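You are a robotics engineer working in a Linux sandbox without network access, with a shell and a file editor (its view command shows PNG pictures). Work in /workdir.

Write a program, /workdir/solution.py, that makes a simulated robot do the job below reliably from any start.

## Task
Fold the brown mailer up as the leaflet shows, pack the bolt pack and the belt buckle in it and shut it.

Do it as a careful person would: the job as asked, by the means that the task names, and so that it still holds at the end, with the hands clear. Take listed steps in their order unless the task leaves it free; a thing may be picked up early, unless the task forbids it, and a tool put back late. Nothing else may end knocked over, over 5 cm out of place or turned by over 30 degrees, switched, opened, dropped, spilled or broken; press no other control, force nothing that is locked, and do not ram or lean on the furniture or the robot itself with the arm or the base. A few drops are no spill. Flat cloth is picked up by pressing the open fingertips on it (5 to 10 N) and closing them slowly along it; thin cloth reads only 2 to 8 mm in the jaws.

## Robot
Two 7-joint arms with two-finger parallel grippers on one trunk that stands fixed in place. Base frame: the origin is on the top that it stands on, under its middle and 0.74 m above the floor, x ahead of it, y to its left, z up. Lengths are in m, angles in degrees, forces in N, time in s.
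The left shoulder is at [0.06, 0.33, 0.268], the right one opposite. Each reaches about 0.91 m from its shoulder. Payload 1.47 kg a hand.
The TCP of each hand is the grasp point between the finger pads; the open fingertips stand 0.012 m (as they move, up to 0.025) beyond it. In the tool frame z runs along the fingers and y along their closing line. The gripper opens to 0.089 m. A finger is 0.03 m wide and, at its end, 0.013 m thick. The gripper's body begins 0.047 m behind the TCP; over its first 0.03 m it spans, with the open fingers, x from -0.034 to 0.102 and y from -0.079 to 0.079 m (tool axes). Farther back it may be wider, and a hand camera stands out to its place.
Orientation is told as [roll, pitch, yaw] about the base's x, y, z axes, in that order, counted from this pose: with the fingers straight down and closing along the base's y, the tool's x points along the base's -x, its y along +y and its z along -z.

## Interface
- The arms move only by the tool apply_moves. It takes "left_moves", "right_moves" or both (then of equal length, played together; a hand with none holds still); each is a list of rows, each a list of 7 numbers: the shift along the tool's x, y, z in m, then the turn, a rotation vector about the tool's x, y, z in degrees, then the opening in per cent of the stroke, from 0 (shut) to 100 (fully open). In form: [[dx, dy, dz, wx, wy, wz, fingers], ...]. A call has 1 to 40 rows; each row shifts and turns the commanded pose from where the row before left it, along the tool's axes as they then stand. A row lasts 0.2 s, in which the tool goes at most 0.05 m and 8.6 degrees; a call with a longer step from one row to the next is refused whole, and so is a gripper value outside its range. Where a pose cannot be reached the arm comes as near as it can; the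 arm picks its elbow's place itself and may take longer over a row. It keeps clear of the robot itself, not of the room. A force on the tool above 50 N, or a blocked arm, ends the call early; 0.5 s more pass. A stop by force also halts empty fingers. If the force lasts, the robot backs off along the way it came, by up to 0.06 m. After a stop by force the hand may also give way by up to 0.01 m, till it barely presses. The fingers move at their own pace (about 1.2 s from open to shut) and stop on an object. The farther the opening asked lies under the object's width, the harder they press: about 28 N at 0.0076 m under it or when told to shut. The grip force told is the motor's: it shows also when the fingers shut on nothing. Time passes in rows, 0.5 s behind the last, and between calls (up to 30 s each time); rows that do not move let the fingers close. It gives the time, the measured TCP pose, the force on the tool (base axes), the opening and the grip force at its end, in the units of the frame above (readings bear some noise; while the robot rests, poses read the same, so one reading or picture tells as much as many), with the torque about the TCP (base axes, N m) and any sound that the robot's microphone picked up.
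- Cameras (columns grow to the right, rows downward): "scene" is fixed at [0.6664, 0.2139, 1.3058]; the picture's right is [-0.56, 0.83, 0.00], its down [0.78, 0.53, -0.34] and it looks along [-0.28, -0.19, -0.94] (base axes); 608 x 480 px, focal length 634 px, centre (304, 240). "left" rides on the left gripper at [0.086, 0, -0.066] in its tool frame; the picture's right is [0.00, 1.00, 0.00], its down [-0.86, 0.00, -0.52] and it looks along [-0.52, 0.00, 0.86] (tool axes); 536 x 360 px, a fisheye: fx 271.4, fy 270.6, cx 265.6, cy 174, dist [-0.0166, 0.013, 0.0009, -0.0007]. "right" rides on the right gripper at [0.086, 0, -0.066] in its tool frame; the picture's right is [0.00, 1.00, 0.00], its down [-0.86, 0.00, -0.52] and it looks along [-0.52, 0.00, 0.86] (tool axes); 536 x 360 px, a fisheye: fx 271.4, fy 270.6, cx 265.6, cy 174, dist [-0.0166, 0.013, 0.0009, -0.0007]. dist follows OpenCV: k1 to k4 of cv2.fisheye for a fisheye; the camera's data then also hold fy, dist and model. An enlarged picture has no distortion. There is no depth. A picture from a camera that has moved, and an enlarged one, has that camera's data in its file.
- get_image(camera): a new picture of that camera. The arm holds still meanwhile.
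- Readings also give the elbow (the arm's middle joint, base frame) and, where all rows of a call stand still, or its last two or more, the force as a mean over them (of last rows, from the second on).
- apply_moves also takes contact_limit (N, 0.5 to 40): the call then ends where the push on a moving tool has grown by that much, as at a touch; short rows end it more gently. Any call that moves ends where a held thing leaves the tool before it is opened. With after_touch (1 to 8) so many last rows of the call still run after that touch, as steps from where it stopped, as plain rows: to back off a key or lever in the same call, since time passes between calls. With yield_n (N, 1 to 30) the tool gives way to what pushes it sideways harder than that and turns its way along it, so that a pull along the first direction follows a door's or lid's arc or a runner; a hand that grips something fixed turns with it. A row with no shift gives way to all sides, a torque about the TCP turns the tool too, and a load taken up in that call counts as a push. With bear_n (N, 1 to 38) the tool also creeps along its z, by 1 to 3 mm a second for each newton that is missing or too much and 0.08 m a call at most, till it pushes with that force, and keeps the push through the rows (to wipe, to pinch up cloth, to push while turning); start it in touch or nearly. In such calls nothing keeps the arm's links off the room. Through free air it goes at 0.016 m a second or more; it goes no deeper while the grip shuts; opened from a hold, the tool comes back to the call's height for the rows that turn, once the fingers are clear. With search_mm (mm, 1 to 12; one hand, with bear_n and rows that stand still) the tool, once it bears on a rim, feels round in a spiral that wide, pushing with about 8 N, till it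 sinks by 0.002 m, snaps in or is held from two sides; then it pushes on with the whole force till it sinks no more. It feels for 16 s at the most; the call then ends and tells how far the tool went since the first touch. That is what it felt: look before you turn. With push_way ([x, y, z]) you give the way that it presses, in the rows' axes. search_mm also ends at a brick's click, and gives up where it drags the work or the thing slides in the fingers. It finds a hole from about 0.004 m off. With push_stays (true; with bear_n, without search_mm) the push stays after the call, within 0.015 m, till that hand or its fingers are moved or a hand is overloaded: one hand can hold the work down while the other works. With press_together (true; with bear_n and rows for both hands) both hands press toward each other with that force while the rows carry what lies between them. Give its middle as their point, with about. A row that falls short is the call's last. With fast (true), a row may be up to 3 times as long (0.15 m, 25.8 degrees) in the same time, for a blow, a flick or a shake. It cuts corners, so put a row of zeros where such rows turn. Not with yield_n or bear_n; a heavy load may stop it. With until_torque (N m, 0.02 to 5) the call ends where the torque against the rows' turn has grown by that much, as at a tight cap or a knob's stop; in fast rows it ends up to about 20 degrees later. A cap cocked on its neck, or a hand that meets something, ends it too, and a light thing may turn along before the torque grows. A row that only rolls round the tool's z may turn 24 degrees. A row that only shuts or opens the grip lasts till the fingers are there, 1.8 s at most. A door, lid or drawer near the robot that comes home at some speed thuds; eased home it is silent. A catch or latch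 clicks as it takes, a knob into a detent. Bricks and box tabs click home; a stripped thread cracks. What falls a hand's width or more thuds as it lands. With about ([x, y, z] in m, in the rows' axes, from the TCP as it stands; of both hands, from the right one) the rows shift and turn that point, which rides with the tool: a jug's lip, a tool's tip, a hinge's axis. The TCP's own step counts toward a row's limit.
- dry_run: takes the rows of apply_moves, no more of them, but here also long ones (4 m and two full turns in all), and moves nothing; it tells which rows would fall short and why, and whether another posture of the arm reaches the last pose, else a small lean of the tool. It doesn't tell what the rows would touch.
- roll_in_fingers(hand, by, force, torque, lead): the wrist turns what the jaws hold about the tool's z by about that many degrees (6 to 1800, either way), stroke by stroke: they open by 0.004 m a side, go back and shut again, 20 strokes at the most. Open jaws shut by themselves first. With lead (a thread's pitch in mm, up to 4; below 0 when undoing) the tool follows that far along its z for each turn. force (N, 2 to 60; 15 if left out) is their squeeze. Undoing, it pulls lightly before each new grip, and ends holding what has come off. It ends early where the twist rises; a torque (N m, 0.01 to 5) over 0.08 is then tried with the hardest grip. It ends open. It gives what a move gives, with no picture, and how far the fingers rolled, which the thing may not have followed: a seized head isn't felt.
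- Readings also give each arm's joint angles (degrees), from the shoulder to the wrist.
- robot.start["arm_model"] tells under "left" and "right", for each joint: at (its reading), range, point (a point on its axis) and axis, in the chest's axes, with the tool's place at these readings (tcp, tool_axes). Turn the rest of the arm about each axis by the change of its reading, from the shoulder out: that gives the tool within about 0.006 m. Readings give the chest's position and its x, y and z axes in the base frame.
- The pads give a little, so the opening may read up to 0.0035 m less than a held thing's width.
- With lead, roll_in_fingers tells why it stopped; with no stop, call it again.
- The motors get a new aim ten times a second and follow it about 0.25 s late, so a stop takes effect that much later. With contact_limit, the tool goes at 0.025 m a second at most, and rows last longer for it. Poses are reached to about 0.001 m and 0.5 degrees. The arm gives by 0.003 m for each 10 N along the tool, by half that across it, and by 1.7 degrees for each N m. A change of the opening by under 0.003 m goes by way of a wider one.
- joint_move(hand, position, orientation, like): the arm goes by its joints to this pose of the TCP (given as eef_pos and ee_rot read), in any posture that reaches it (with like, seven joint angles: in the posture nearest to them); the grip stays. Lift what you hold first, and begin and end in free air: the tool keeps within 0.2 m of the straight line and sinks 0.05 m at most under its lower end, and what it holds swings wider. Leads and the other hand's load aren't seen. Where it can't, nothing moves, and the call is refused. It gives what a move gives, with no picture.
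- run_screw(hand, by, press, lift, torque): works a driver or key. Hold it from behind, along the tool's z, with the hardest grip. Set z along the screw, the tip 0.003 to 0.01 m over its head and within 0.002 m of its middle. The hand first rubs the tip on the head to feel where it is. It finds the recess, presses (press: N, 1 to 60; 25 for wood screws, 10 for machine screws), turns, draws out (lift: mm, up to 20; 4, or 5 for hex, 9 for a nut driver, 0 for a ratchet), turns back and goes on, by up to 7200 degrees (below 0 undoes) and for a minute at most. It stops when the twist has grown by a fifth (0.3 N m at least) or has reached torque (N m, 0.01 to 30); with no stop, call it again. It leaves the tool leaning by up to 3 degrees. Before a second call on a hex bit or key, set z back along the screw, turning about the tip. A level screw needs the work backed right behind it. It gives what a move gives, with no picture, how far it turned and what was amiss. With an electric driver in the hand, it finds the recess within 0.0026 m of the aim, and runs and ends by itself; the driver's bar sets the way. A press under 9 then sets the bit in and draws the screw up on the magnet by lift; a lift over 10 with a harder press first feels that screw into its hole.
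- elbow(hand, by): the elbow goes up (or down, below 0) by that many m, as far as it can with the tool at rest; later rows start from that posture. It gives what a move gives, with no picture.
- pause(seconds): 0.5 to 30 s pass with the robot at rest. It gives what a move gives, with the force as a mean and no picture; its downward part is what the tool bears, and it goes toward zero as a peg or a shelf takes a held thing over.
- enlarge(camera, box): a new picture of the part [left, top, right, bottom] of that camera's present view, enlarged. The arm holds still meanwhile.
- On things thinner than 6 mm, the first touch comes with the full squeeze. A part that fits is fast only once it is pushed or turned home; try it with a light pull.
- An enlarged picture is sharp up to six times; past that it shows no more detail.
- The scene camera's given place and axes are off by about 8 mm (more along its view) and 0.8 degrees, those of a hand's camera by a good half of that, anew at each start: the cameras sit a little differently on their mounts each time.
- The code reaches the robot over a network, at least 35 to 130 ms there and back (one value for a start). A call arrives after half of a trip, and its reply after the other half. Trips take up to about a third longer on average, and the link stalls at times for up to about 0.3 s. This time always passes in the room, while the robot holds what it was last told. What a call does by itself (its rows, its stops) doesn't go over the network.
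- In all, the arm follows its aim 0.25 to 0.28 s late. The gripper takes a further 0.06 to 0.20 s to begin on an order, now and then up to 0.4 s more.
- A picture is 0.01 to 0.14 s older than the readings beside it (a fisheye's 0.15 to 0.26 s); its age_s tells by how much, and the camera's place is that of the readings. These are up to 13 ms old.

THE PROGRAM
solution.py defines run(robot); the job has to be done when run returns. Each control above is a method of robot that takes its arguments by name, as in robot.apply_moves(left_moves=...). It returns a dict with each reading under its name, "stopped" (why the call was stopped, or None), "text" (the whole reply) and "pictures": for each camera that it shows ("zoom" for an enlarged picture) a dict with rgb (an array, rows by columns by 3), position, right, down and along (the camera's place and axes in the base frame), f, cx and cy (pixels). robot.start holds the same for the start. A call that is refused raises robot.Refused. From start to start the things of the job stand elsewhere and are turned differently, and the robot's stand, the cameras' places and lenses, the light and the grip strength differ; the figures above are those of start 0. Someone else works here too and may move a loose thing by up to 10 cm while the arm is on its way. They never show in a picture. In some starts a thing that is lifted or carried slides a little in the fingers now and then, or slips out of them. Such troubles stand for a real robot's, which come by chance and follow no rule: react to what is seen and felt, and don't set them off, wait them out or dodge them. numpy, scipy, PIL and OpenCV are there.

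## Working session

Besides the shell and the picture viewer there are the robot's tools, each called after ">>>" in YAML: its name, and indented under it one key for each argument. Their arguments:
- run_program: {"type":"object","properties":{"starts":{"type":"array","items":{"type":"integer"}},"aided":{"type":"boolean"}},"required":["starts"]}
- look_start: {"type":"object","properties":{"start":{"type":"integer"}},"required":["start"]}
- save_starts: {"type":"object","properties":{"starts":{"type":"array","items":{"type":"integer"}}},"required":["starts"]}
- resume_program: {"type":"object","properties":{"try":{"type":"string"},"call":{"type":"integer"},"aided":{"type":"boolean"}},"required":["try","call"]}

Start 0 reads:
t: 0.0
left_eef_pos: [0.4061, 0.2224, 0.2796]
left_ee_rot: [0.0, 0.0, 0.0]
left_ft_force: [-0.1, 0.3, 0.0]
left_wrist_torque: [0.02, 0.0, 0.0]
left_gripper_width: 0.0886
left_grasp_force: 0.0
left_joint angles: [37.2, -23.6, -16.9, 130.4, -7.0, 72.4, -156.2]
left_elbow: [0.012, 0.3848, 0.5583]
right_eef_pos: [0.4351, -0.1579, 0.2342]
right_ee_rot: [0.0, 0.0, 0.0]
right_ft_force: [-0.2, 0.5, 0.7]
right_wrist_torque: [0.01, 0.03, 0.01]
right_gripper_width: 0.0888
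right_grasp_force: 0.0
right_joint angles: [83.5, -19.3, -53.5, 127.1, -17.0, 65.6, -141.3]
right_elbow: [0.0917, -0.4028, 0.5549]
chest position: [0.0, -0.0002, 0.268]
chest axes: [[1.0, -0.0002, 0.0], [0.0002, 1.0, 0.0], [0.0, 0.0, 1.0]]
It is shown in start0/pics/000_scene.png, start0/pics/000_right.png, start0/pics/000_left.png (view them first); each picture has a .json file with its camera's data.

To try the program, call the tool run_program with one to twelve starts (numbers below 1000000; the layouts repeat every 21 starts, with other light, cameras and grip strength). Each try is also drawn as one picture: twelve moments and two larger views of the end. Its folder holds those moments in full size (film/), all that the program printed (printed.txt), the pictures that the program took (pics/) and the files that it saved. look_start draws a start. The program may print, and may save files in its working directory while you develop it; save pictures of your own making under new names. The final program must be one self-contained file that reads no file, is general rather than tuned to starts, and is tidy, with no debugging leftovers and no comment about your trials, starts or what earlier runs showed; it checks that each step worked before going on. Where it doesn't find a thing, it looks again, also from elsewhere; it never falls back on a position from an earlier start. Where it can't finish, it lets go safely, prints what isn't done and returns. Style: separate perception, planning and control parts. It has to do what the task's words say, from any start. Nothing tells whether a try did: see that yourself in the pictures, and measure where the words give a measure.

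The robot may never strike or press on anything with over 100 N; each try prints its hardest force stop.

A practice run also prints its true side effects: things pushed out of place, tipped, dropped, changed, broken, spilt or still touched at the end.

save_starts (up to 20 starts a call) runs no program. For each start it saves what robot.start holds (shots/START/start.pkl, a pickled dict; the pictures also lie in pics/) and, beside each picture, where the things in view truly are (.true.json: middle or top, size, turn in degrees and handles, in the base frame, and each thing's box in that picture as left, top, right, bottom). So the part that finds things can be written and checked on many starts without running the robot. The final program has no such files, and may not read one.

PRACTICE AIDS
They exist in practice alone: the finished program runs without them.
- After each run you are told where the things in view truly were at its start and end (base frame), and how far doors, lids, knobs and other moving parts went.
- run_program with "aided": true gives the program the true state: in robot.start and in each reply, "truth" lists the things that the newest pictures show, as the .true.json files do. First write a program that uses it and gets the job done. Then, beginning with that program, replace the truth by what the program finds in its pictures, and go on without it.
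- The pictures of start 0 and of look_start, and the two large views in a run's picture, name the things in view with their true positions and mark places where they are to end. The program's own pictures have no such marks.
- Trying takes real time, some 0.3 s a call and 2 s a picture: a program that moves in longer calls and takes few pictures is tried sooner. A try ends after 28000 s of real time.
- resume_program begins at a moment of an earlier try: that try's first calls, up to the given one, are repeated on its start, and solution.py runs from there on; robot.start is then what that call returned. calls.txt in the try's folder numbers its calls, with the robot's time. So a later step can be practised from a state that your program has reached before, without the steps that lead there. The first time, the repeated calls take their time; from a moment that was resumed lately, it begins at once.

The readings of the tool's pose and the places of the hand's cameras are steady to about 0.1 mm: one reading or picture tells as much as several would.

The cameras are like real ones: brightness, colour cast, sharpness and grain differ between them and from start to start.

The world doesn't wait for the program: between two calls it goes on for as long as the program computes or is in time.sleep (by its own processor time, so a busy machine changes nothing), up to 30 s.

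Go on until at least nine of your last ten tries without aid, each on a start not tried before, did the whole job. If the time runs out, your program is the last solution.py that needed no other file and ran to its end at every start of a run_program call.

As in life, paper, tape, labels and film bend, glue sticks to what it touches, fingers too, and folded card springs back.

```bash
cd /workdir; ls -laR . | head -50; cat start0/pics/*.json; nproc; free -g; python3 -c "import cv2, scipy, numpy; print(cv2.__version__, scipy.__version__, numpy.__version__)"; python3 --version; pip list 2>/dev/null
```

```text
.:
total 16
drwxr-xr-x  4 agent agent 4096 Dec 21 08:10 .
drwxr-xr-x 22 root  root  4096 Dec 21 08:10 ..
drwxr-xr-x  2 agent agent 4096 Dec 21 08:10 pics
drwxr-xr-x  3 agent agent 4096 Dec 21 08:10 start0

./pics:
total 8
drwxr-xr-x 2 agent agent 4096 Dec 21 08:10 .
drwxr-xr-x 4 agent agent 4096 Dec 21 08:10 ..

./start0:
total 12
drwxr-xr-x 3 agent agent 4096 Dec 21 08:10 .
drwxr-xr-x 4 agent agent 4096 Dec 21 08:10 ..
drwxr-xr-x 2 agent agent 4096 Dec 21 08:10 pics

./start0/pics:
total 984
drwxr-xr-x 2 agent agent   4096 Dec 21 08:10 .
drwxr-xr-x 3 agent agent   4096 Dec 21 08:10 ..
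-rw-r--r-- 1 agent agent    273 Jan  1  1970 000_left.json
-rw-r--r-- 1 agent agent 260157 Jan  1  1970 000_left.png
-rw-r--r-- 1 agent agent    271 Jan  1  1970 000_right.json
-rw-r--r-- 1 agent agent 272389 Jan  1  1970 000_right.png
-rw-r--r-- 1 agent agent    196 Jan  1  1970 000_scene.json
-rw-r--r-- 1 agent agent 449127 Jan  1  1970 000_scene.png
{"position": [0.3204, 0.2228, 0.3461], "right": [-0.0007, 1.0, -0.0006], "down": [0.8569, 0.0009, 0.5154], "along": [0.5154, -0.0001, -0.8569], "f": 271.4, "cx": 265.6, "cy": 174.0, "fy": 270.6, "dist": [-0.0166, 0.013, 0.0009, -0.0007], "model": "fisheye", "age_s": 0.156}{"position": [0.3489, -0.157, 0.3004], "right": [-0.0007, 1.0, -0.0011], "down": [0.8566, 0.0011, 0.516], "along": [0.516, -0.0005, -0.8566], "f": 271.4, "cx": 265.6, "cy": 174.0, "fy": 270.6, "dist": [-0.0166, 0.013, 0.0009, -0.0007], "model": "fisheye", "age_s": 0.209}{"position": [0.6664, 0.2139, 1.3058], "right": [-0.5634, 0.8262, 0.0], "down": [0.7756, 0.529, -0.3444], "along": [-0.2845, -0.194, -0.9388], "f": 633.7, "cx": 304.0, "cy": 240.0, "age_s": 0.092}2
               total        used        free      shared  buff/cache   available
Mem:               3           0           3           0           0           3
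Swap:              0           0           0
4.12.0 1.16.1 2.3.5
Python 3.13.15
```

View /workdir/start0/pics/000_scene.png

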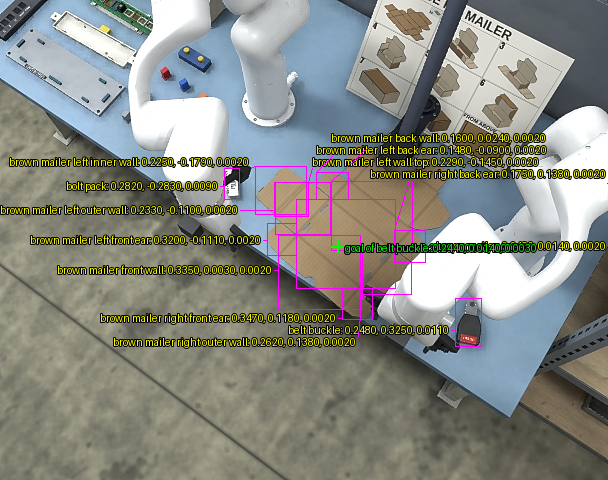

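View /workdir/start0/pics/000_right.png

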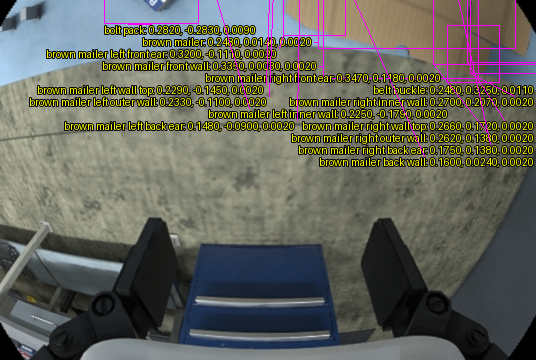

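View /workdir/start0/pics/000_left.png

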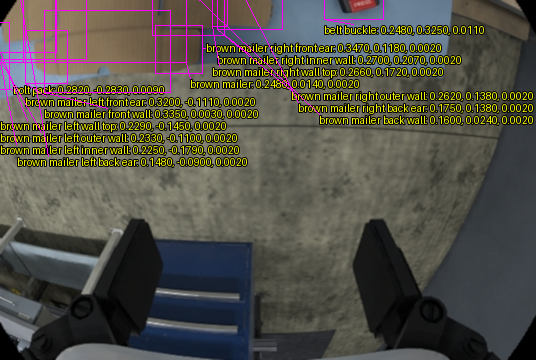

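>>> save_starts:
  starts: [0,1,2,3,4,5,6,7,8,9,10,11,12,13,14,15,16,17,18,19]

```text
shots/0: start.pkl, pics/000_scene.true.json, pics/000_right.true.json, pics/000_left.true.json
shots/1: start.pkl, pics/000_scene.true.json, pics/000_right.true.json, pics/000_left.true.json
shots/2: start.pkl, pics/000_scene.true.json, pics/000_right.true.json, pics/000_left.true.json
shots/3: start.pkl, pics/000_scene.true.json, pics/000_right.true.json, pics/000_left.true.json
shots/4: start.pkl, pics/000_scene.true.json, pics/000_right.true.json, pics/000_left.true.json
shots/5: start.pkl, pics/000_scene.true.json, pics/000_right.true.json, pics/000_left.true.json
shots/6: start.pkl, pics/000_scene.true.json, pics/000_right.true.json, pics/000_left.true.json
shots/7: start.pkl, pics/000_scene.true.json, pics/000_right.true.json, pics/000_left.true.json
shots/8: start.pkl, pics/000_scene.true.json, pics/000_right.true.json, pics/000_left.true.json
shots/9: start.pkl, pics/000_scene.true.json, pics/000_right.true.json, pics/000_left.true.json
shots/10: start.pkl, pics/000_scene.true.json, pics/000_right.true.json, pics/000_left.true.json
shots/11: start.pkl, pics/000_scene.true.json, pics/000_right.true.json, pics/000_left.true.json
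shots/12: start.pkl, pics/000_scene.true.json, pics/000_right.true.json, pics/000_left.true.json
shots/13: start.pkl, pics/000_scene.true.json, pics/000_right.true.json, pics/000_left.true.json
shots/14: start.pkl, pics/000_scene.true.json, pics/000_right.true.json, pics/000_left.true.json
shots/15: start.pkl, pics/000_scene.true.json, pics/000_right.true.json, pics/000_left.true.json
shots/16: start.pkl, pics/000_scene.true.json, pics/000_right.true.json, pics/000_left.true.json
shots/17: start.pkl, pics/000_scene.true.json, pics/000_right.true.json, pics/000_left.true.json
shots/18: start.pkl, pics/000_scene.true.json, pics/000_right.true.json, pics/000_left.true.json
shots/19: start.pkl, pics/000_scene.true.json, pics/000_right.true.json, pics/000_left.true.json
```

```bash
cd /workdir; ls -R shots | head -40; cat shots/0/pics/*scene.true.json
```

```text
shots:
0
1
10
11
12
13
14
15
16
17
18
19
2
3
4
5
6
7
8
9

shots/0:
pics
start.pkl

shots/0/pics:
000_left.json
000_left.png
000_left.true.json
000_right.json
000_right.png
000_right.true.json
000_scene.json
000_scene.png
000_scene.true.json

shots/1:
pics
start.pkl
{"time_s": 0.0, "things": [{"name": "brown mailer", "centre": [0.248, 0.014, 0.002], "size": [0.186, 0.113, 0.003], "yaw": 83.0, "tilt": 0, "foot_top_z": [0.0, 0.003], "box": [296, 199, 395, 288]}, {"name": "bolt pack", "centre": [0.282, -0.283, 0.009], "size": [0.07, 0.045, 0.017], "yaw": -139.0, "tilt": 0, "foot_top_z": [0.0, 0.017], "box": [224, 168, 239, 199]}, {"name": "brown mailer inside", "top": [0.244, 0.014, 0.003], "size": [0.142, 0.086], "yaw": 83.0}, {"name": "belt buckle", "centre": [0.248, 0.325, 0.011], "size": [0.098, 0.046, 0.022], "yaw": 23.0, "tilt": 0, "foot_top_z": [0.0, 0.022], "box": [455, 298, 481, 346]}, {"name": "brown mailer left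 front ear", "centre": [0.32, -0.111, 0.002], "handles": [[0.314, -0.129, 0.002]], "moves": "turns", "axis": [-0.99, 0.12, 0.0], "pivot": [0.325, -0.086, 0.002], "now": -0.0, "shut_open": [90.0, 0.0], "box": [267, 223, 296, 255]}, {"name": "brown mailer front wall", "centre": [0.335, 0.003, 0.002], "moves": "turns", "axis": [-0.12, -0.99, 0.0], "pivot": [0.304, 0.007, 0.002], "now": 0.0, "shut_open": [90.0, 0.0], "box": [278, 235, 360, 309]}, {"name": "brown mailer right front ear", "centre": [0.347, 0.118, 0.002], "handles": [[0.345, 0.138, 0.002]], "moves": "turns", "axis": [0.99, -0.12, 0.0], "pivot": [0.346, 0.093, 0.002], "now": -0.0, "shut_open": [90.0, 0.0], "box": [342, 288, 372, 319]}, {"name": "brown mailer right inner wall", "centre": [0.27, 0.207, 0.002], "handles": [[0.273, 0.23, 0.002]], "moves": "turns", "axis": [0.99, -0.12, 0.0], "pivot": [0.267, 0.176, 0.002], "now": 0.0, "shut_open": [90.0, 0.0]}, {"name": "brown mailer left wall top", "centre": [0.229, -0.145, 0.002], "moves": "turns", "axis": [-0.99, 0.12, 0.0], "pivot": [0.229, -0.141, 0.002], "now": 0.0, "shut_open": [90.0, 0.0], "box": [274, 182, 308, 216]}, {"name": "brown mailer left outer wall", "centre": [0.233, -0.11, 0.002], "moves": "turns", "axis": [-0.99, 0.12, 0.0], "pivot": [0.237, -0.079, 0.002], "now": -0.0, "shut_open": [90.0, 0.0], "box": [275, 182, 330, 234]}, {"name": "brown mailer left inner wall", "centre": [0.225, -0.179, 0.002], "handles": [[0.222, -0.202, 0.002]], "moves": "turns", "axis": [-0.99, 0.12, 0.0], "pivot": [0.228, -0.148, 0.002], "now": 0.0, "shut_open": [90.0, 0.0], "box": [255, 166, 306, 214]}, {"name": "brown mailer right wall top", "centre": [0.266, 0.172, 0.002], "moves": "turns", "axis": [0.99, -0.12, 0.0], "pivot": [0.266, 0.169, 0.002], "now": 0.0, "shut_open":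 [90.0, 0.0]}, {"name": "brown mailer right outer wall", "centre": [0.262, 0.138, 0.002], "moves": "turns", "axis": [0.99, -0.12, 0.0], "pivot": [0.258, 0.106, 0.002], "now": -0.0, "shut_open": [90.0, 0.0], "box": [362, 251, 411, 294]}, {"name": "brown mailer right back ear", "centre": [0.175, 0.138, 0.002], "handles": [[0.181, 0.157, 0.002]], "moves": "turns", "axis": [0.99, -0.12, 0.0], "pivot": [0.17, 0.113, 0.002], "now": 0.0, "shut_open": [90.0, 0.0], "box": [394, 230, 425, 262]}, {"name": "brown mailer left back ear", "centre": [0.148, -0.09, 0.002], "handles": [[0.15, -0.11, 0.002]], "moves": "turns", "axis": [-0.99, 0.12, 0.0], "pivot": [0.149, -0.065, 0.002], "now": 0.0, "shut_open": [90.0, 0.0], "box": [316, 172, 348, 199]}, {"name": "brown mailer back wall", "centre": [0.16, 0.024, 0.002], "moves": "turns", "axis": [0.12, 0.99, 0.0], "pivot": [0.191, 0.02, 0.002], "now": -0.0, "shut_open": [90.0, 0.0], "box": [331, 181, 412, 250]}]}
```

```bash
cd /workdir; python3 -c "
import pickle,json,numpy as np
s=pickle.load(open('shots/0/start.pkl','rb'))
for k,v in s.items():
    if k=='pictures':
        for c,p in v.items(): print(c,{a:(b.shape if hasattr(b,'shape') else b) for a,b in p.items()})
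    else: print(k,v)
for i in range(20):
    t=json.load(open(f'shots/{i}/pics/000_scene.true.json'))
    print(i)
    for th in t['things']:
        if 'size' in th: print('   ',th['name'],th.get('centre',th.get('top')),th['size'],th['yaw'])
names=set()
for i in range(20):
  for c in ['scene','left','right']:
    t=json.load(open(f'shots/{i}/pics/000_{c}.true.json'))
    for th in t['things']: names.add(th['name'])
print(sorted(names))
"
python3 -c "
from PIL import Image
import numpy as np
for g in range(0,20,6):
    ims=[Image.open(f'/workdir/shots/{i}/pics/000_scene.png').convert('RGB') for i in range(g,min(20,g+6))]
    W=Image.new('RGB',(608*3,960))
    for k,im in enumerate(ims): W.paste(im,(608*(k%3),480*(k//3)))
    W.save(f'/workdir/pics/m{g}.png')
"
```

```text
stopped None
text t: 0.0
left_eef_pos: [0.4061, 0.2224, 0.2796]
left_ee_rot: [0.0, 0.0, 0.0]
left_ft_force: [-0.1, 0.3, 0.0]
left_wrist_torque: [0.02, 0.0, 0.0]
left_gripper_width: 0.0886
left_grasp_force: 0.0
left_joint angles: [37.2, -23.6, -16.9, 130.4, -7.0, 72.4, -156.2]
left_elbow: [0.012, 0.3848, 0.5583]
right_eef_pos: [0.4351, -0.1579, 0.2342]
right_ee_rot: [0.0, 0.0, 0.0]
right_ft_force: [-0.2, 0.5, 0.7]
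right_wrist_torque: [0.01, 0.03, 0.01]
right_gripper_width: 0.0888
right_grasp_force: 0.0
right_joint angles: [83.5, -19.3, -53.5, 127.1, -17.0, 65.6, -141.3]
right_elbow: [0.0917, -0.4028, 0.5549]
chest position: [0.0, -0.0002, 0.268]
chest axes: [[1.0, -0.0002, 0.0], [0.0002, 1.0, 0.0], [0.0, 0.0, 1.0]]
t 0.0
left_eef_pos [0.4061, 0.2224, 0.2796]
left_ee_rot [0.0, 0.0, 0.0]
left_ft_force [-0.1, 0.3, 0.0]
left_wrist_torque [0.02, 0.0, 0.0]
left_gripper_width 0.0886
left_grasp_force 0.0
left_joint angles [37.2, -23.6, -16.9, 130.4, -7.0, 72.4, -156.2]
left_elbow [0.012, 0.3848, 0.5583]
right_eef_pos [0.4351, -0.1579, 0.2342]
right_ee_rot [0.0, 0.0, 0.0]
right_ft_force [-0.2, 0.5, 0.7]
right_wrist_torque [0.01, 0.03, 0.01]
right_gripper_width 0.0888
right_grasp_force 0.0
right_joint angles [83.5, -19.3, -53.5, 127.1, -17.0, 65.6, -141.3]
right_elbow [0.0917, -0.4028, 0.5549]
chest position [0.0, -0.0002, 0.268]
chest axes [[1.0, -0.0002, 0.0], [0.0002, 1.0, 0.0], [0.0, 0.0, 1.0]]
scene {'position': (3,), 'right': (3,), 'down': (3,), 'along': (3,), 'f': 633.7, 'cx': 304.0, 'cy': 240.0, 'age_s': 0.092, 'rgb': (480, 608, 3)}
right {'position': (3,), 'right': (3,), 'down': (3,), 'along': (3,), 'f': 271.4, 'cx': 265.6, 'cy': 174.0, 'fy': 270.6, 'dist': (4,), 'model': 'fisheye', 'age_s': 0.209, 'rgb': (360, 536, 3)}
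left {'position': (3,), 'right': (3,), 'down': (3,), 'along': (3,), 'f': 271.4, 'cx': 265.6, 'cy': 174.0, 'fy': 270.6, 'dist': (4,), 'model': 'fisheye', 'age_s': 0.156, 'rgb': (360, 536, 3)}
arm_model {'left': {'at': [37.21, -23.63, -16.93, 130.41, -7.04, 72.43, -156.25], 'range': [[-175.0, 175.0], [-116.0, 118.0], [-175.0, 175.0], [-3.0, 181.0], [-175.0, 175.0], [-95.0, 178.0], [-175.0, 175.0]], 'point': [[0.06, 0.33, 0.0], [0.06, 0.33, 0.0], [-0.0336, 0.401, 0.2685], [0.0123, 0.3854, 0.2886], [0.3363, 0.2531, 0.2585], [0.3363, 0.2531, 0.2585], [0.4058, 0.2225, 0.1615]], 'axis': [[0.0, 0.0, -1.0], [0.6047, 0.7964, 0.0], [0.3193, -0.2424, -0.9161], [0.3661, 0.9232, -0.1167], [-0.8725, 0.3841, 0.3019], [0.4029, 0.9152, 0.0], [0.0, 0.0, 1.0]], 'slides': [False, False, False, False, False, False, False], 'tcp': [0.4058, 0.2225, 0.0117], 'tool_axes': [[-1.0, 0.0001, 0.0], [0.0001, 1.0, 0.0], [0.0, 0.0, -1.0]]}, 'right': {'at': [83.47, -19.3, -53.54, 127.1, -16.99, 65.62, -141.28], 'range': [[-175.0, 175.0], [-116.0, 118.0], [-175.0, 175.0], [-3.0, 181.0], [-175.0, 175.0], [-95.0, 178.0], [-175.0, 175.0]], 'point': [[0.06, -0.33, 0.0], [0.06, -0.33, 0.0], [0.049, -0.4262, 0.2766], [0.0943, -0.4018, 0.2869], [0.3757, -0.2052, 0.213], [0.3757, -0.2052, 0.213], [0.4351, -0.1577, 0.1161]], 'axis': [[0.0, 0.0, 1.0], [-0.9935, 0.1137, 0.0], [-0.0376, -0.3284, 0.9438], [-0.5042, 0.8217, 0.2658], [0.7108, 0.5696, -0.4127], [-0.6255, 0.7803, -0.0003], [0.0002, -0.0002, -1.0]], 'slides': [False, False, False, False, False, False, False], 'tcp': [0.4351, -0.1577, -0.0337], 'tool_axes': [[-1.0, 0.0001, -0.0002], [0.0001, 1.0, -0.0002], [0.0002, -0.0002, -1.0]]}}
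0
    brown mailer [0.248, 0.014, 0.002] [0.186, 0.113, 0.003] 83.0
    bolt pack [0.282, -0.283, 0.009] [0.07, 0.045, 0.017] -139.0
    brown mailer inside [0.244, 0.014, 0.003] [0.142, 0.086] 83.0
    belt buckle [0.248, 0.325, 0.011] [0.098, 0.046, 0.022] 23.0
1
    brown mailer [0.176, -0.11, 0.002] [0.186, 0.113, 0.003] 68.0
    bolt pack [0.2, -0.4, 0.009] [0.07, 0.045, 0.017] -128.0
    brown mailer inside [0.172, -0.108, 0.003] [0.142, 0.086] 68.0
    belt buckle [0.044, 0.187, 0.011] [0.098, 0.046, 0.022] 123.0
    push rivet [0.01, -0.677, 0.017] [0.014, 0.014, 0.022] -90.0
    heater key [0.085, -0.685, 0.014] [0.016, 0.022, 0.028] 78.0
    push rivet [0.01, -0.633, 0.017] [0.014, 0.014, 0.022] -90.0
    switch slider [0.155, -0.685, 0.017] [0.018, 0.014, 0.033] 90.0
    fan key [0.085, -0.627, 0.014] [0.016, 0.022, 0.028] 74.0
    rivet block [0.01, -0.655, 0.009] [0.08, 0.032, 0.018] 90.0
    switch slider [0.155, -0.627, 0.017] [0.018, 0.014, 0.033] 96.0
    memory key [0.23, -0.685, 0.014] [0.016, 0.022, 0.028] 90.0
    relay [0.085, -0.57, 0.008] [0.015, 0.015, 0.015] 90.0
    circuit board [0.0, -0.9, 0.021] [0.222, 0.044, 0.018] 90.0
2
    brown mailer [0.24, -0.045, 0.002] [0.186, 0.113, 0.003] 83.0
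    bolt pack [0.247, -0.382, 0.009] [0.07, 0.045, 0.017] 75.0
    brown mailer inside [0.236, -0.045, 0.003] [0.142, 0.086] 83.0
    belt buckle [0.2, 0.281, 0.011] [0.098, 0.046, 0.022] 80.0
    memory key [0.28, -0.519, 0.014] [0.016, 0.022, 0.028] 82.0
3
    brown mailer [0.167, -0.101, 0.002] [0.186, 0.113, 0.003] 119.0
    bolt pack [0.244, -0.44, 0.009] [0.07, 0.045, 0.017] -138.0
    brown mailer inside [0.163, -0.103, 0.003] [0.142, 0.086] 119.0
    belt buckle [0.114, 0.23, 0.011] [0.098, 0.046, 0.022] 22.0
    push rivet [0.01, -0.677, 0.017] [0.014, 0.014, 0.022] -90.0
    heater key [0.085, -0.685, 0.014] [0.016, 0.022, 0.028] 78.0
    push rivet [0.01, -0.633, 0.017] [0.014, 0.014, 0.022] -90.0
    switch slider [0.155, -0.685, 0.017] [0.018, 0.014, 0.033] 90.0
    fan key [0.085, -0.627, 0.014] [0.016, 0.022, 0.028] 74.0
    rivet block [0.01, -0.655, 0.009] [0.08, 0.032, 0.018] 90.0
    switch slider [0.155, -0.627, 0.017] [0.018, 0.014, 0.033] 96.0
    memory key [0.23, -0.685, 0.014] [0.016, 0.022, 0.028] 90.0
    relay [0.085, -0.57, 0.008] [0.015, 0.015, 0.015] 90.0
    circuit board [0.0, -0.9, 0.021] [0.222, 0.044, 0.018] 90.0
    switch slider [0.155, -0.569, 0.017] [0.018, 0.014, 0.033] 102.0
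    memory key [0.23, -0.627, 0.014] [0.016, 0.022, 0.028] 86.0
4
    brown mailer [0.247, -0.045, 0.002] [0.186, 0.113, 0.003] 122.0
    bolt pack [0.15, -0.432, 0.009] [0.07, 0.045, 0.017] 105.0
    brown mailer inside [0.243, -0.047, 0.003] [0.142, 0.086] 122.0
    belt buckle [0.287, 0.335, 0.011] [0.098, 0.046, 0.022] -45.0
    switch slider [0.205, -0.635, 0.017] [0.018, 0.014, 0.033] 90.0
    heater key [0.135, -0.635, 0.014] [0.016, 0.022, 0.028] 78.0
    memory key [0.28, -0.635, 0.014] [0.016, 0.022, 0.028] 90.0
    push rivet [0.06, -0.627, 0.017] [0.014, 0.014, 0.022] -90.0
    switch slider [0.205, -0.577, 0.017] [0.018, 0.014, 0.033] 96.0
    fan key [0.135, -0.577, 0.014] [0.016, 0.022, 0.028] 74.0
    memory key [0.28, -0.577, 0.014] [0.016, 0.022, 0.028] 86.0
    push rivet [0.06, -0.583, 0.017] [0.014, 0.014, 0.022] -90.0
    rivet block [0.06, -0.605, 0.009] [0.08, 0.032, 0.018] 90.0
    circuit board [0.05, -0.85, 0.021] [0.222, 0.044, 0.018] 90.0
5
    brown mailer [0.247, -0.052, 0.002] [0.186, 0.113, 0.003] 83.0
    bolt pack [0.245, -0.397, 0.009] [0.07, 0.045, 0.017] 102.0
    brown mailer inside [0.243, -0.051, 0.003] [0.142, 0.086] 83.0
    belt buckle [0.228, 0.222, 0.011] [0.098, 0.046, 0.022] -164.0
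    heater key [0.135, -0.685, 0.014] [0.016, 0.022, 0.028] 78.0
    switch slider [0.205, -0.685, 0.017] [0.018, 0.014, 0.033] 90.0
    push rivet [0.06, -0.677, 0.017] [0.014, 0.014, 0.022] -90.0
    fan key [0.135, -0.627, 0.014] [0.016, 0.022, 0.028] 74.0
    switch slider [0.205, -0.627, 0.017] [0.018, 0.014, 0.033] 96.0
    push rivet [0.06, -0.633, 0.017] [0.014, 0.014, 0.022] -90.0
    rivet block [0.06, -0.655, 0.009] [0.08, 0.032, 0.018] 90.0
    memory key [0.28, -0.685, 0.014] [0.016, 0.022, 0.028] 90.0
    memory key [0.28, -0.627, 0.014] [0.016, 0.022, 0.028] 86.0
6
    brown mailer [0.163, -0.116, 0.002] [0.186, 0.113, 0.003] 119.0
    bolt pack [0.2, -0.388, 0.009] [0.07, 0.045, 0.017] 145.0
    brown mailer inside [0.16, -0.118, 0.003] [0.142, 0.086] 119.0
    belt buckle [0.121, 0.217, 0.011] [0.098, 0.046, 0.022] -165.0
    heater key [0.085, -0.685, 0.014] [0.016, 0.022, 0.028] 78.0
    push rivet [0.01, -0.677, 0.017] [0.014, 0.014, 0.022] -90.0
    push rivet [0.01, -0.633, 0.017] [0.014, 0.014, 0.022] -90.0
    switch slider [0.155, -0.685, 0.017] [0.018, 0.014, 0.033] 90.0
    fan key [0.085, -0.627, 0.014] [0.016, 0.022, 0.028] 74.0
    rivet block [0.01, -0.655, 0.009] [0.08, 0.032, 0.018] 90.0
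    switch slider [0.155, -0.627, 0.017] [0.018, 0.014, 0.033] 96.0
    memory key [0.23, -0.685, 0.014] [0.016, 0.022, 0.028] 90.0
    relay [0.085, -0.57, 0.008] [0.015, 0.015, 0.015] 90.0
    circuit board [0.0, -0.9, 0.021] [0.222, 0.044, 0.018] 90.0
    switch slider [0.155, -0.569, 0.017] [0.018, 0.014, 0.033] 102.0
    memory key [0.23, -0.627, 0.014] [0.016, 0.022, 0.028] 86.0
7
    brown mailer [0.201, -0.053, 0.002] [0.186, 0.113, 0.003] 63.0
    bolt pack [0.26, -0.307, 0.009] [0.07, 0.045, 0.017] -1.0
    brown mailer inside [0.197, -0.051, 0.003] [0.142, 0.086] 63.0
    belt buckle [0.184, 0.317, 0.011] [0.098, 0.046, 0.022] -91.0
    memory key [0.28, -0.519, 0.014] [0.016, 0.022, 0.028] 82.0
    memory key [0.28, -0.577, 0.014] [0.016, 0.022, 0.028] 86.0
8
    brown mailer [0.197, -0.045, 0.002] [0.186, 0.113, 0.003] 60.0
    bolt pack [0.203, -0.331, 0.009] [0.07, 0.045, 0.017] -33.0
    brown mailer inside [0.194, -0.043, 0.003] [0.142, 0.086] 60.0
    belt buckle [0.197, 0.354, 0.011] [0.098, 0.046, 0.022] -173.0
9
    brown mailer [0.216, 0.113, 0.002] [0.186, 0.113, 0.003] 118.0
    bolt pack [0.195, -0.317, 0.009] [0.07, 0.045, 0.017] 159.0
    brown mailer inside [0.212, 0.111, 0.003] [0.142, 0.086] 118.0
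    belt buckle [0.274, 0.394, 0.011] [0.098, 0.046, 0.022] 89.0
10
    brown mailer [0.235, -0.067, 0.002] [0.186, 0.113, 0.003] 105.0
    bolt pack [0.194, -0.363, 0.009] [0.07, 0.045, 0.017] 16.0
    brown mailer inside [0.231, -0.068, 0.003] [0.142, 0.086] 105.0
    belt buckle [0.225, 0.334, 0.011] [0.098, 0.046, 0.022] -168.0
    switch slider [0.205, -0.685, 0.017] [0.018, 0.014, 0.033] 90.0
    heater key [0.135, -0.685, 0.014] [0.016, 0.022, 0.028] 78.0
    switch slider [0.205, -0.627, 0.017] [0.018, 0.014, 0.033] 96.0
    fan key [0.135, -0.627, 0.014] [0.016, 0.022, 0.028] 74.0
    memory key [0.28, -0.685, 0.014] [0.016, 0.022, 0.028] 90.0
    push rivet [0.06, -0.677, 0.017] [0.014, 0.014, 0.022] -90.0
    memory key [0.28, -0.627, 0.014] [0.016, 0.022, 0.028] 86.0
    push rivet [0.06, -0.633, 0.017] [0.014, 0.014, 0.022] -90.0
    rivet block [0.06, -0.655, 0.009] [0.08, 0.032, 0.018] 90.0
    switch slider [0.205, -0.569, 0.017] [0.018, 0.014, 0.033] 102.0
    relay [0.135, -0.57, 0.008] [0.015, 0.015, 0.015] 90.0
    memory key [0.28, -0.569, 0.014] [0.016, 0.022, 0.028] 82.0
11
    brown mailer [0.238, 0.043, 0.002] [0.186, 0.113, 0.003] 63.0
    bolt pack [0.139, -0.243, 0.009] [0.07, 0.045, 0.017] 129.0
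    brown mailer inside [0.234, 0.045, 0.003] [0.142, 0.086] 63.0
    belt buckle [0.179, 0.375, 0.011] [0.098, 0.046, 0.022] -35.0
12
    brown mailer [0.198, 0.073, 0.002] [0.186, 0.113, 0.003] 95.0
    bolt pack [0.123, -0.202, 0.009] [0.07, 0.045, 0.017] 47.0
    brown mailer inside [0.194, 0.072, 0.003] [0.142, 0.086] 95.0
    belt buckle [0.222, 0.397, 0.011] [0.098, 0.046, 0.022] 142.0
13
    brown mailer [0.225, 0.038, 0.002] [0.186, 0.113, 0.003] 70.0
    bolt pack [0.26, -0.265, 0.009] [0.07, 0.045, 0.017] -48.0
    brown mailer inside [0.222, 0.04, 0.003] [0.142, 0.086] 70.0
    belt buckle [0.306, 0.333, 0.011] [0.098, 0.046, 0.022] 110.0
14
    brown mailer [0.216, 0.062, 0.002] [0.186, 0.113, 0.003] 71.0
    bolt pack [0.129, -0.211, 0.009] [0.07, 0.045, 0.017] -74.0
    brown mailer inside [0.213, 0.063, 0.003] [0.142, 0.086] 71.0
    belt buckle [0.263, 0.376, 0.011] [0.098, 0.046, 0.022] 87.0
15
    brown mailer [0.243, -0.012, 0.002] [0.186, 0.113, 0.003] 55.0
    bolt pack [0.213, -0.369, 0.009] [0.07, 0.045, 0.017] 88.0
    brown mailer inside [0.24, -0.009, 0.003] [0.142, 0.086] 55.0
    belt buckle [0.263, 0.324, 0.011] [0.098, 0.046, 0.022] -119.0
16
    brown mailer [0.212, 0.074, 0.002] [0.186, 0.113, 0.003] 106.0
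    bolt pack [0.29, -0.337, 0.009] [0.07, 0.045, 0.017] 127.0
    brown mailer inside [0.208, 0.073, 0.003] [0.142, 0.086] 106.0
    belt buckle [0.251, 0.412, 0.011] [0.098, 0.046, 0.022] -76.0
    safety goggles [-0.04, 0.7, 0.328] [0.164, 0.159, 0.076] 90.0
17
    brown mailer [0.21, 0.101, 0.002] [0.186, 0.113, 0.003] 75.0
    bolt pack [0.291, -0.259, 0.009] [0.07, 0.045, 0.017] -9.0
    brown mailer inside [0.206, 0.102, 0.003] [0.142, 0.086] 75.0
    belt buckle [0.19, 0.374, 0.011] [0.098, 0.046, 0.022] -44.0
18
    brown mailer [0.197, -0.047, 0.002] [0.186, 0.113, 0.003] 54.0
    bolt pack [0.228, -0.361, 0.009] [0.07, 0.045, 0.017] 60.0
    brown mailer inside [0.194, -0.044, 0.003] [0.142, 0.086] 54.0
    belt buckle [0.202, 0.353, 0.011] [0.098, 0.046, 0.022] 109.0
    memory key [0.28, -0.519, 0.014] [0.016, 0.022, 0.028] 82.0
    memory key [0.28, -0.577, 0.014] [0.016, 0.022, 0.028] 86.0
19
    brown mailer [0.207, 0.083, 0.002] [0.186, 0.113, 0.003] 70.0
    bolt pack [0.199, -0.289, 0.009] [0.07, 0.045, 0.017] 152.0
    brown mailer inside [0.203, 0.084, 0.003] [0.142, 0.086] 70.0
    belt buckle [0.265, 0.358, 0.011] [0.098, 0.046, 0.022] 9.0
['belt buckle', 'bolt pack', 'brown mailer', 'brown mailer back wall', 'brown mailer front wall', 'brown mailer inside', 'brown mailer left back ear', 'brown mailer left front ear', 'brown mailer left inner wall', 'brown mailer left outer wall', 'brown mailer left wall top', 'brown mailer lid', 'brown mailer right back ear', 'brown mailer right front ear', 'brown mailer right inner wall', 'brown mailer right lid wing', 'brown mailer right outer wall', 'brown mailer right wall top', 'circuit board', 'fan key', 'heater key', 'memory key', 'push rivet', 'relay', 'rivet block', 'safety goggles', 'switch slider']
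```

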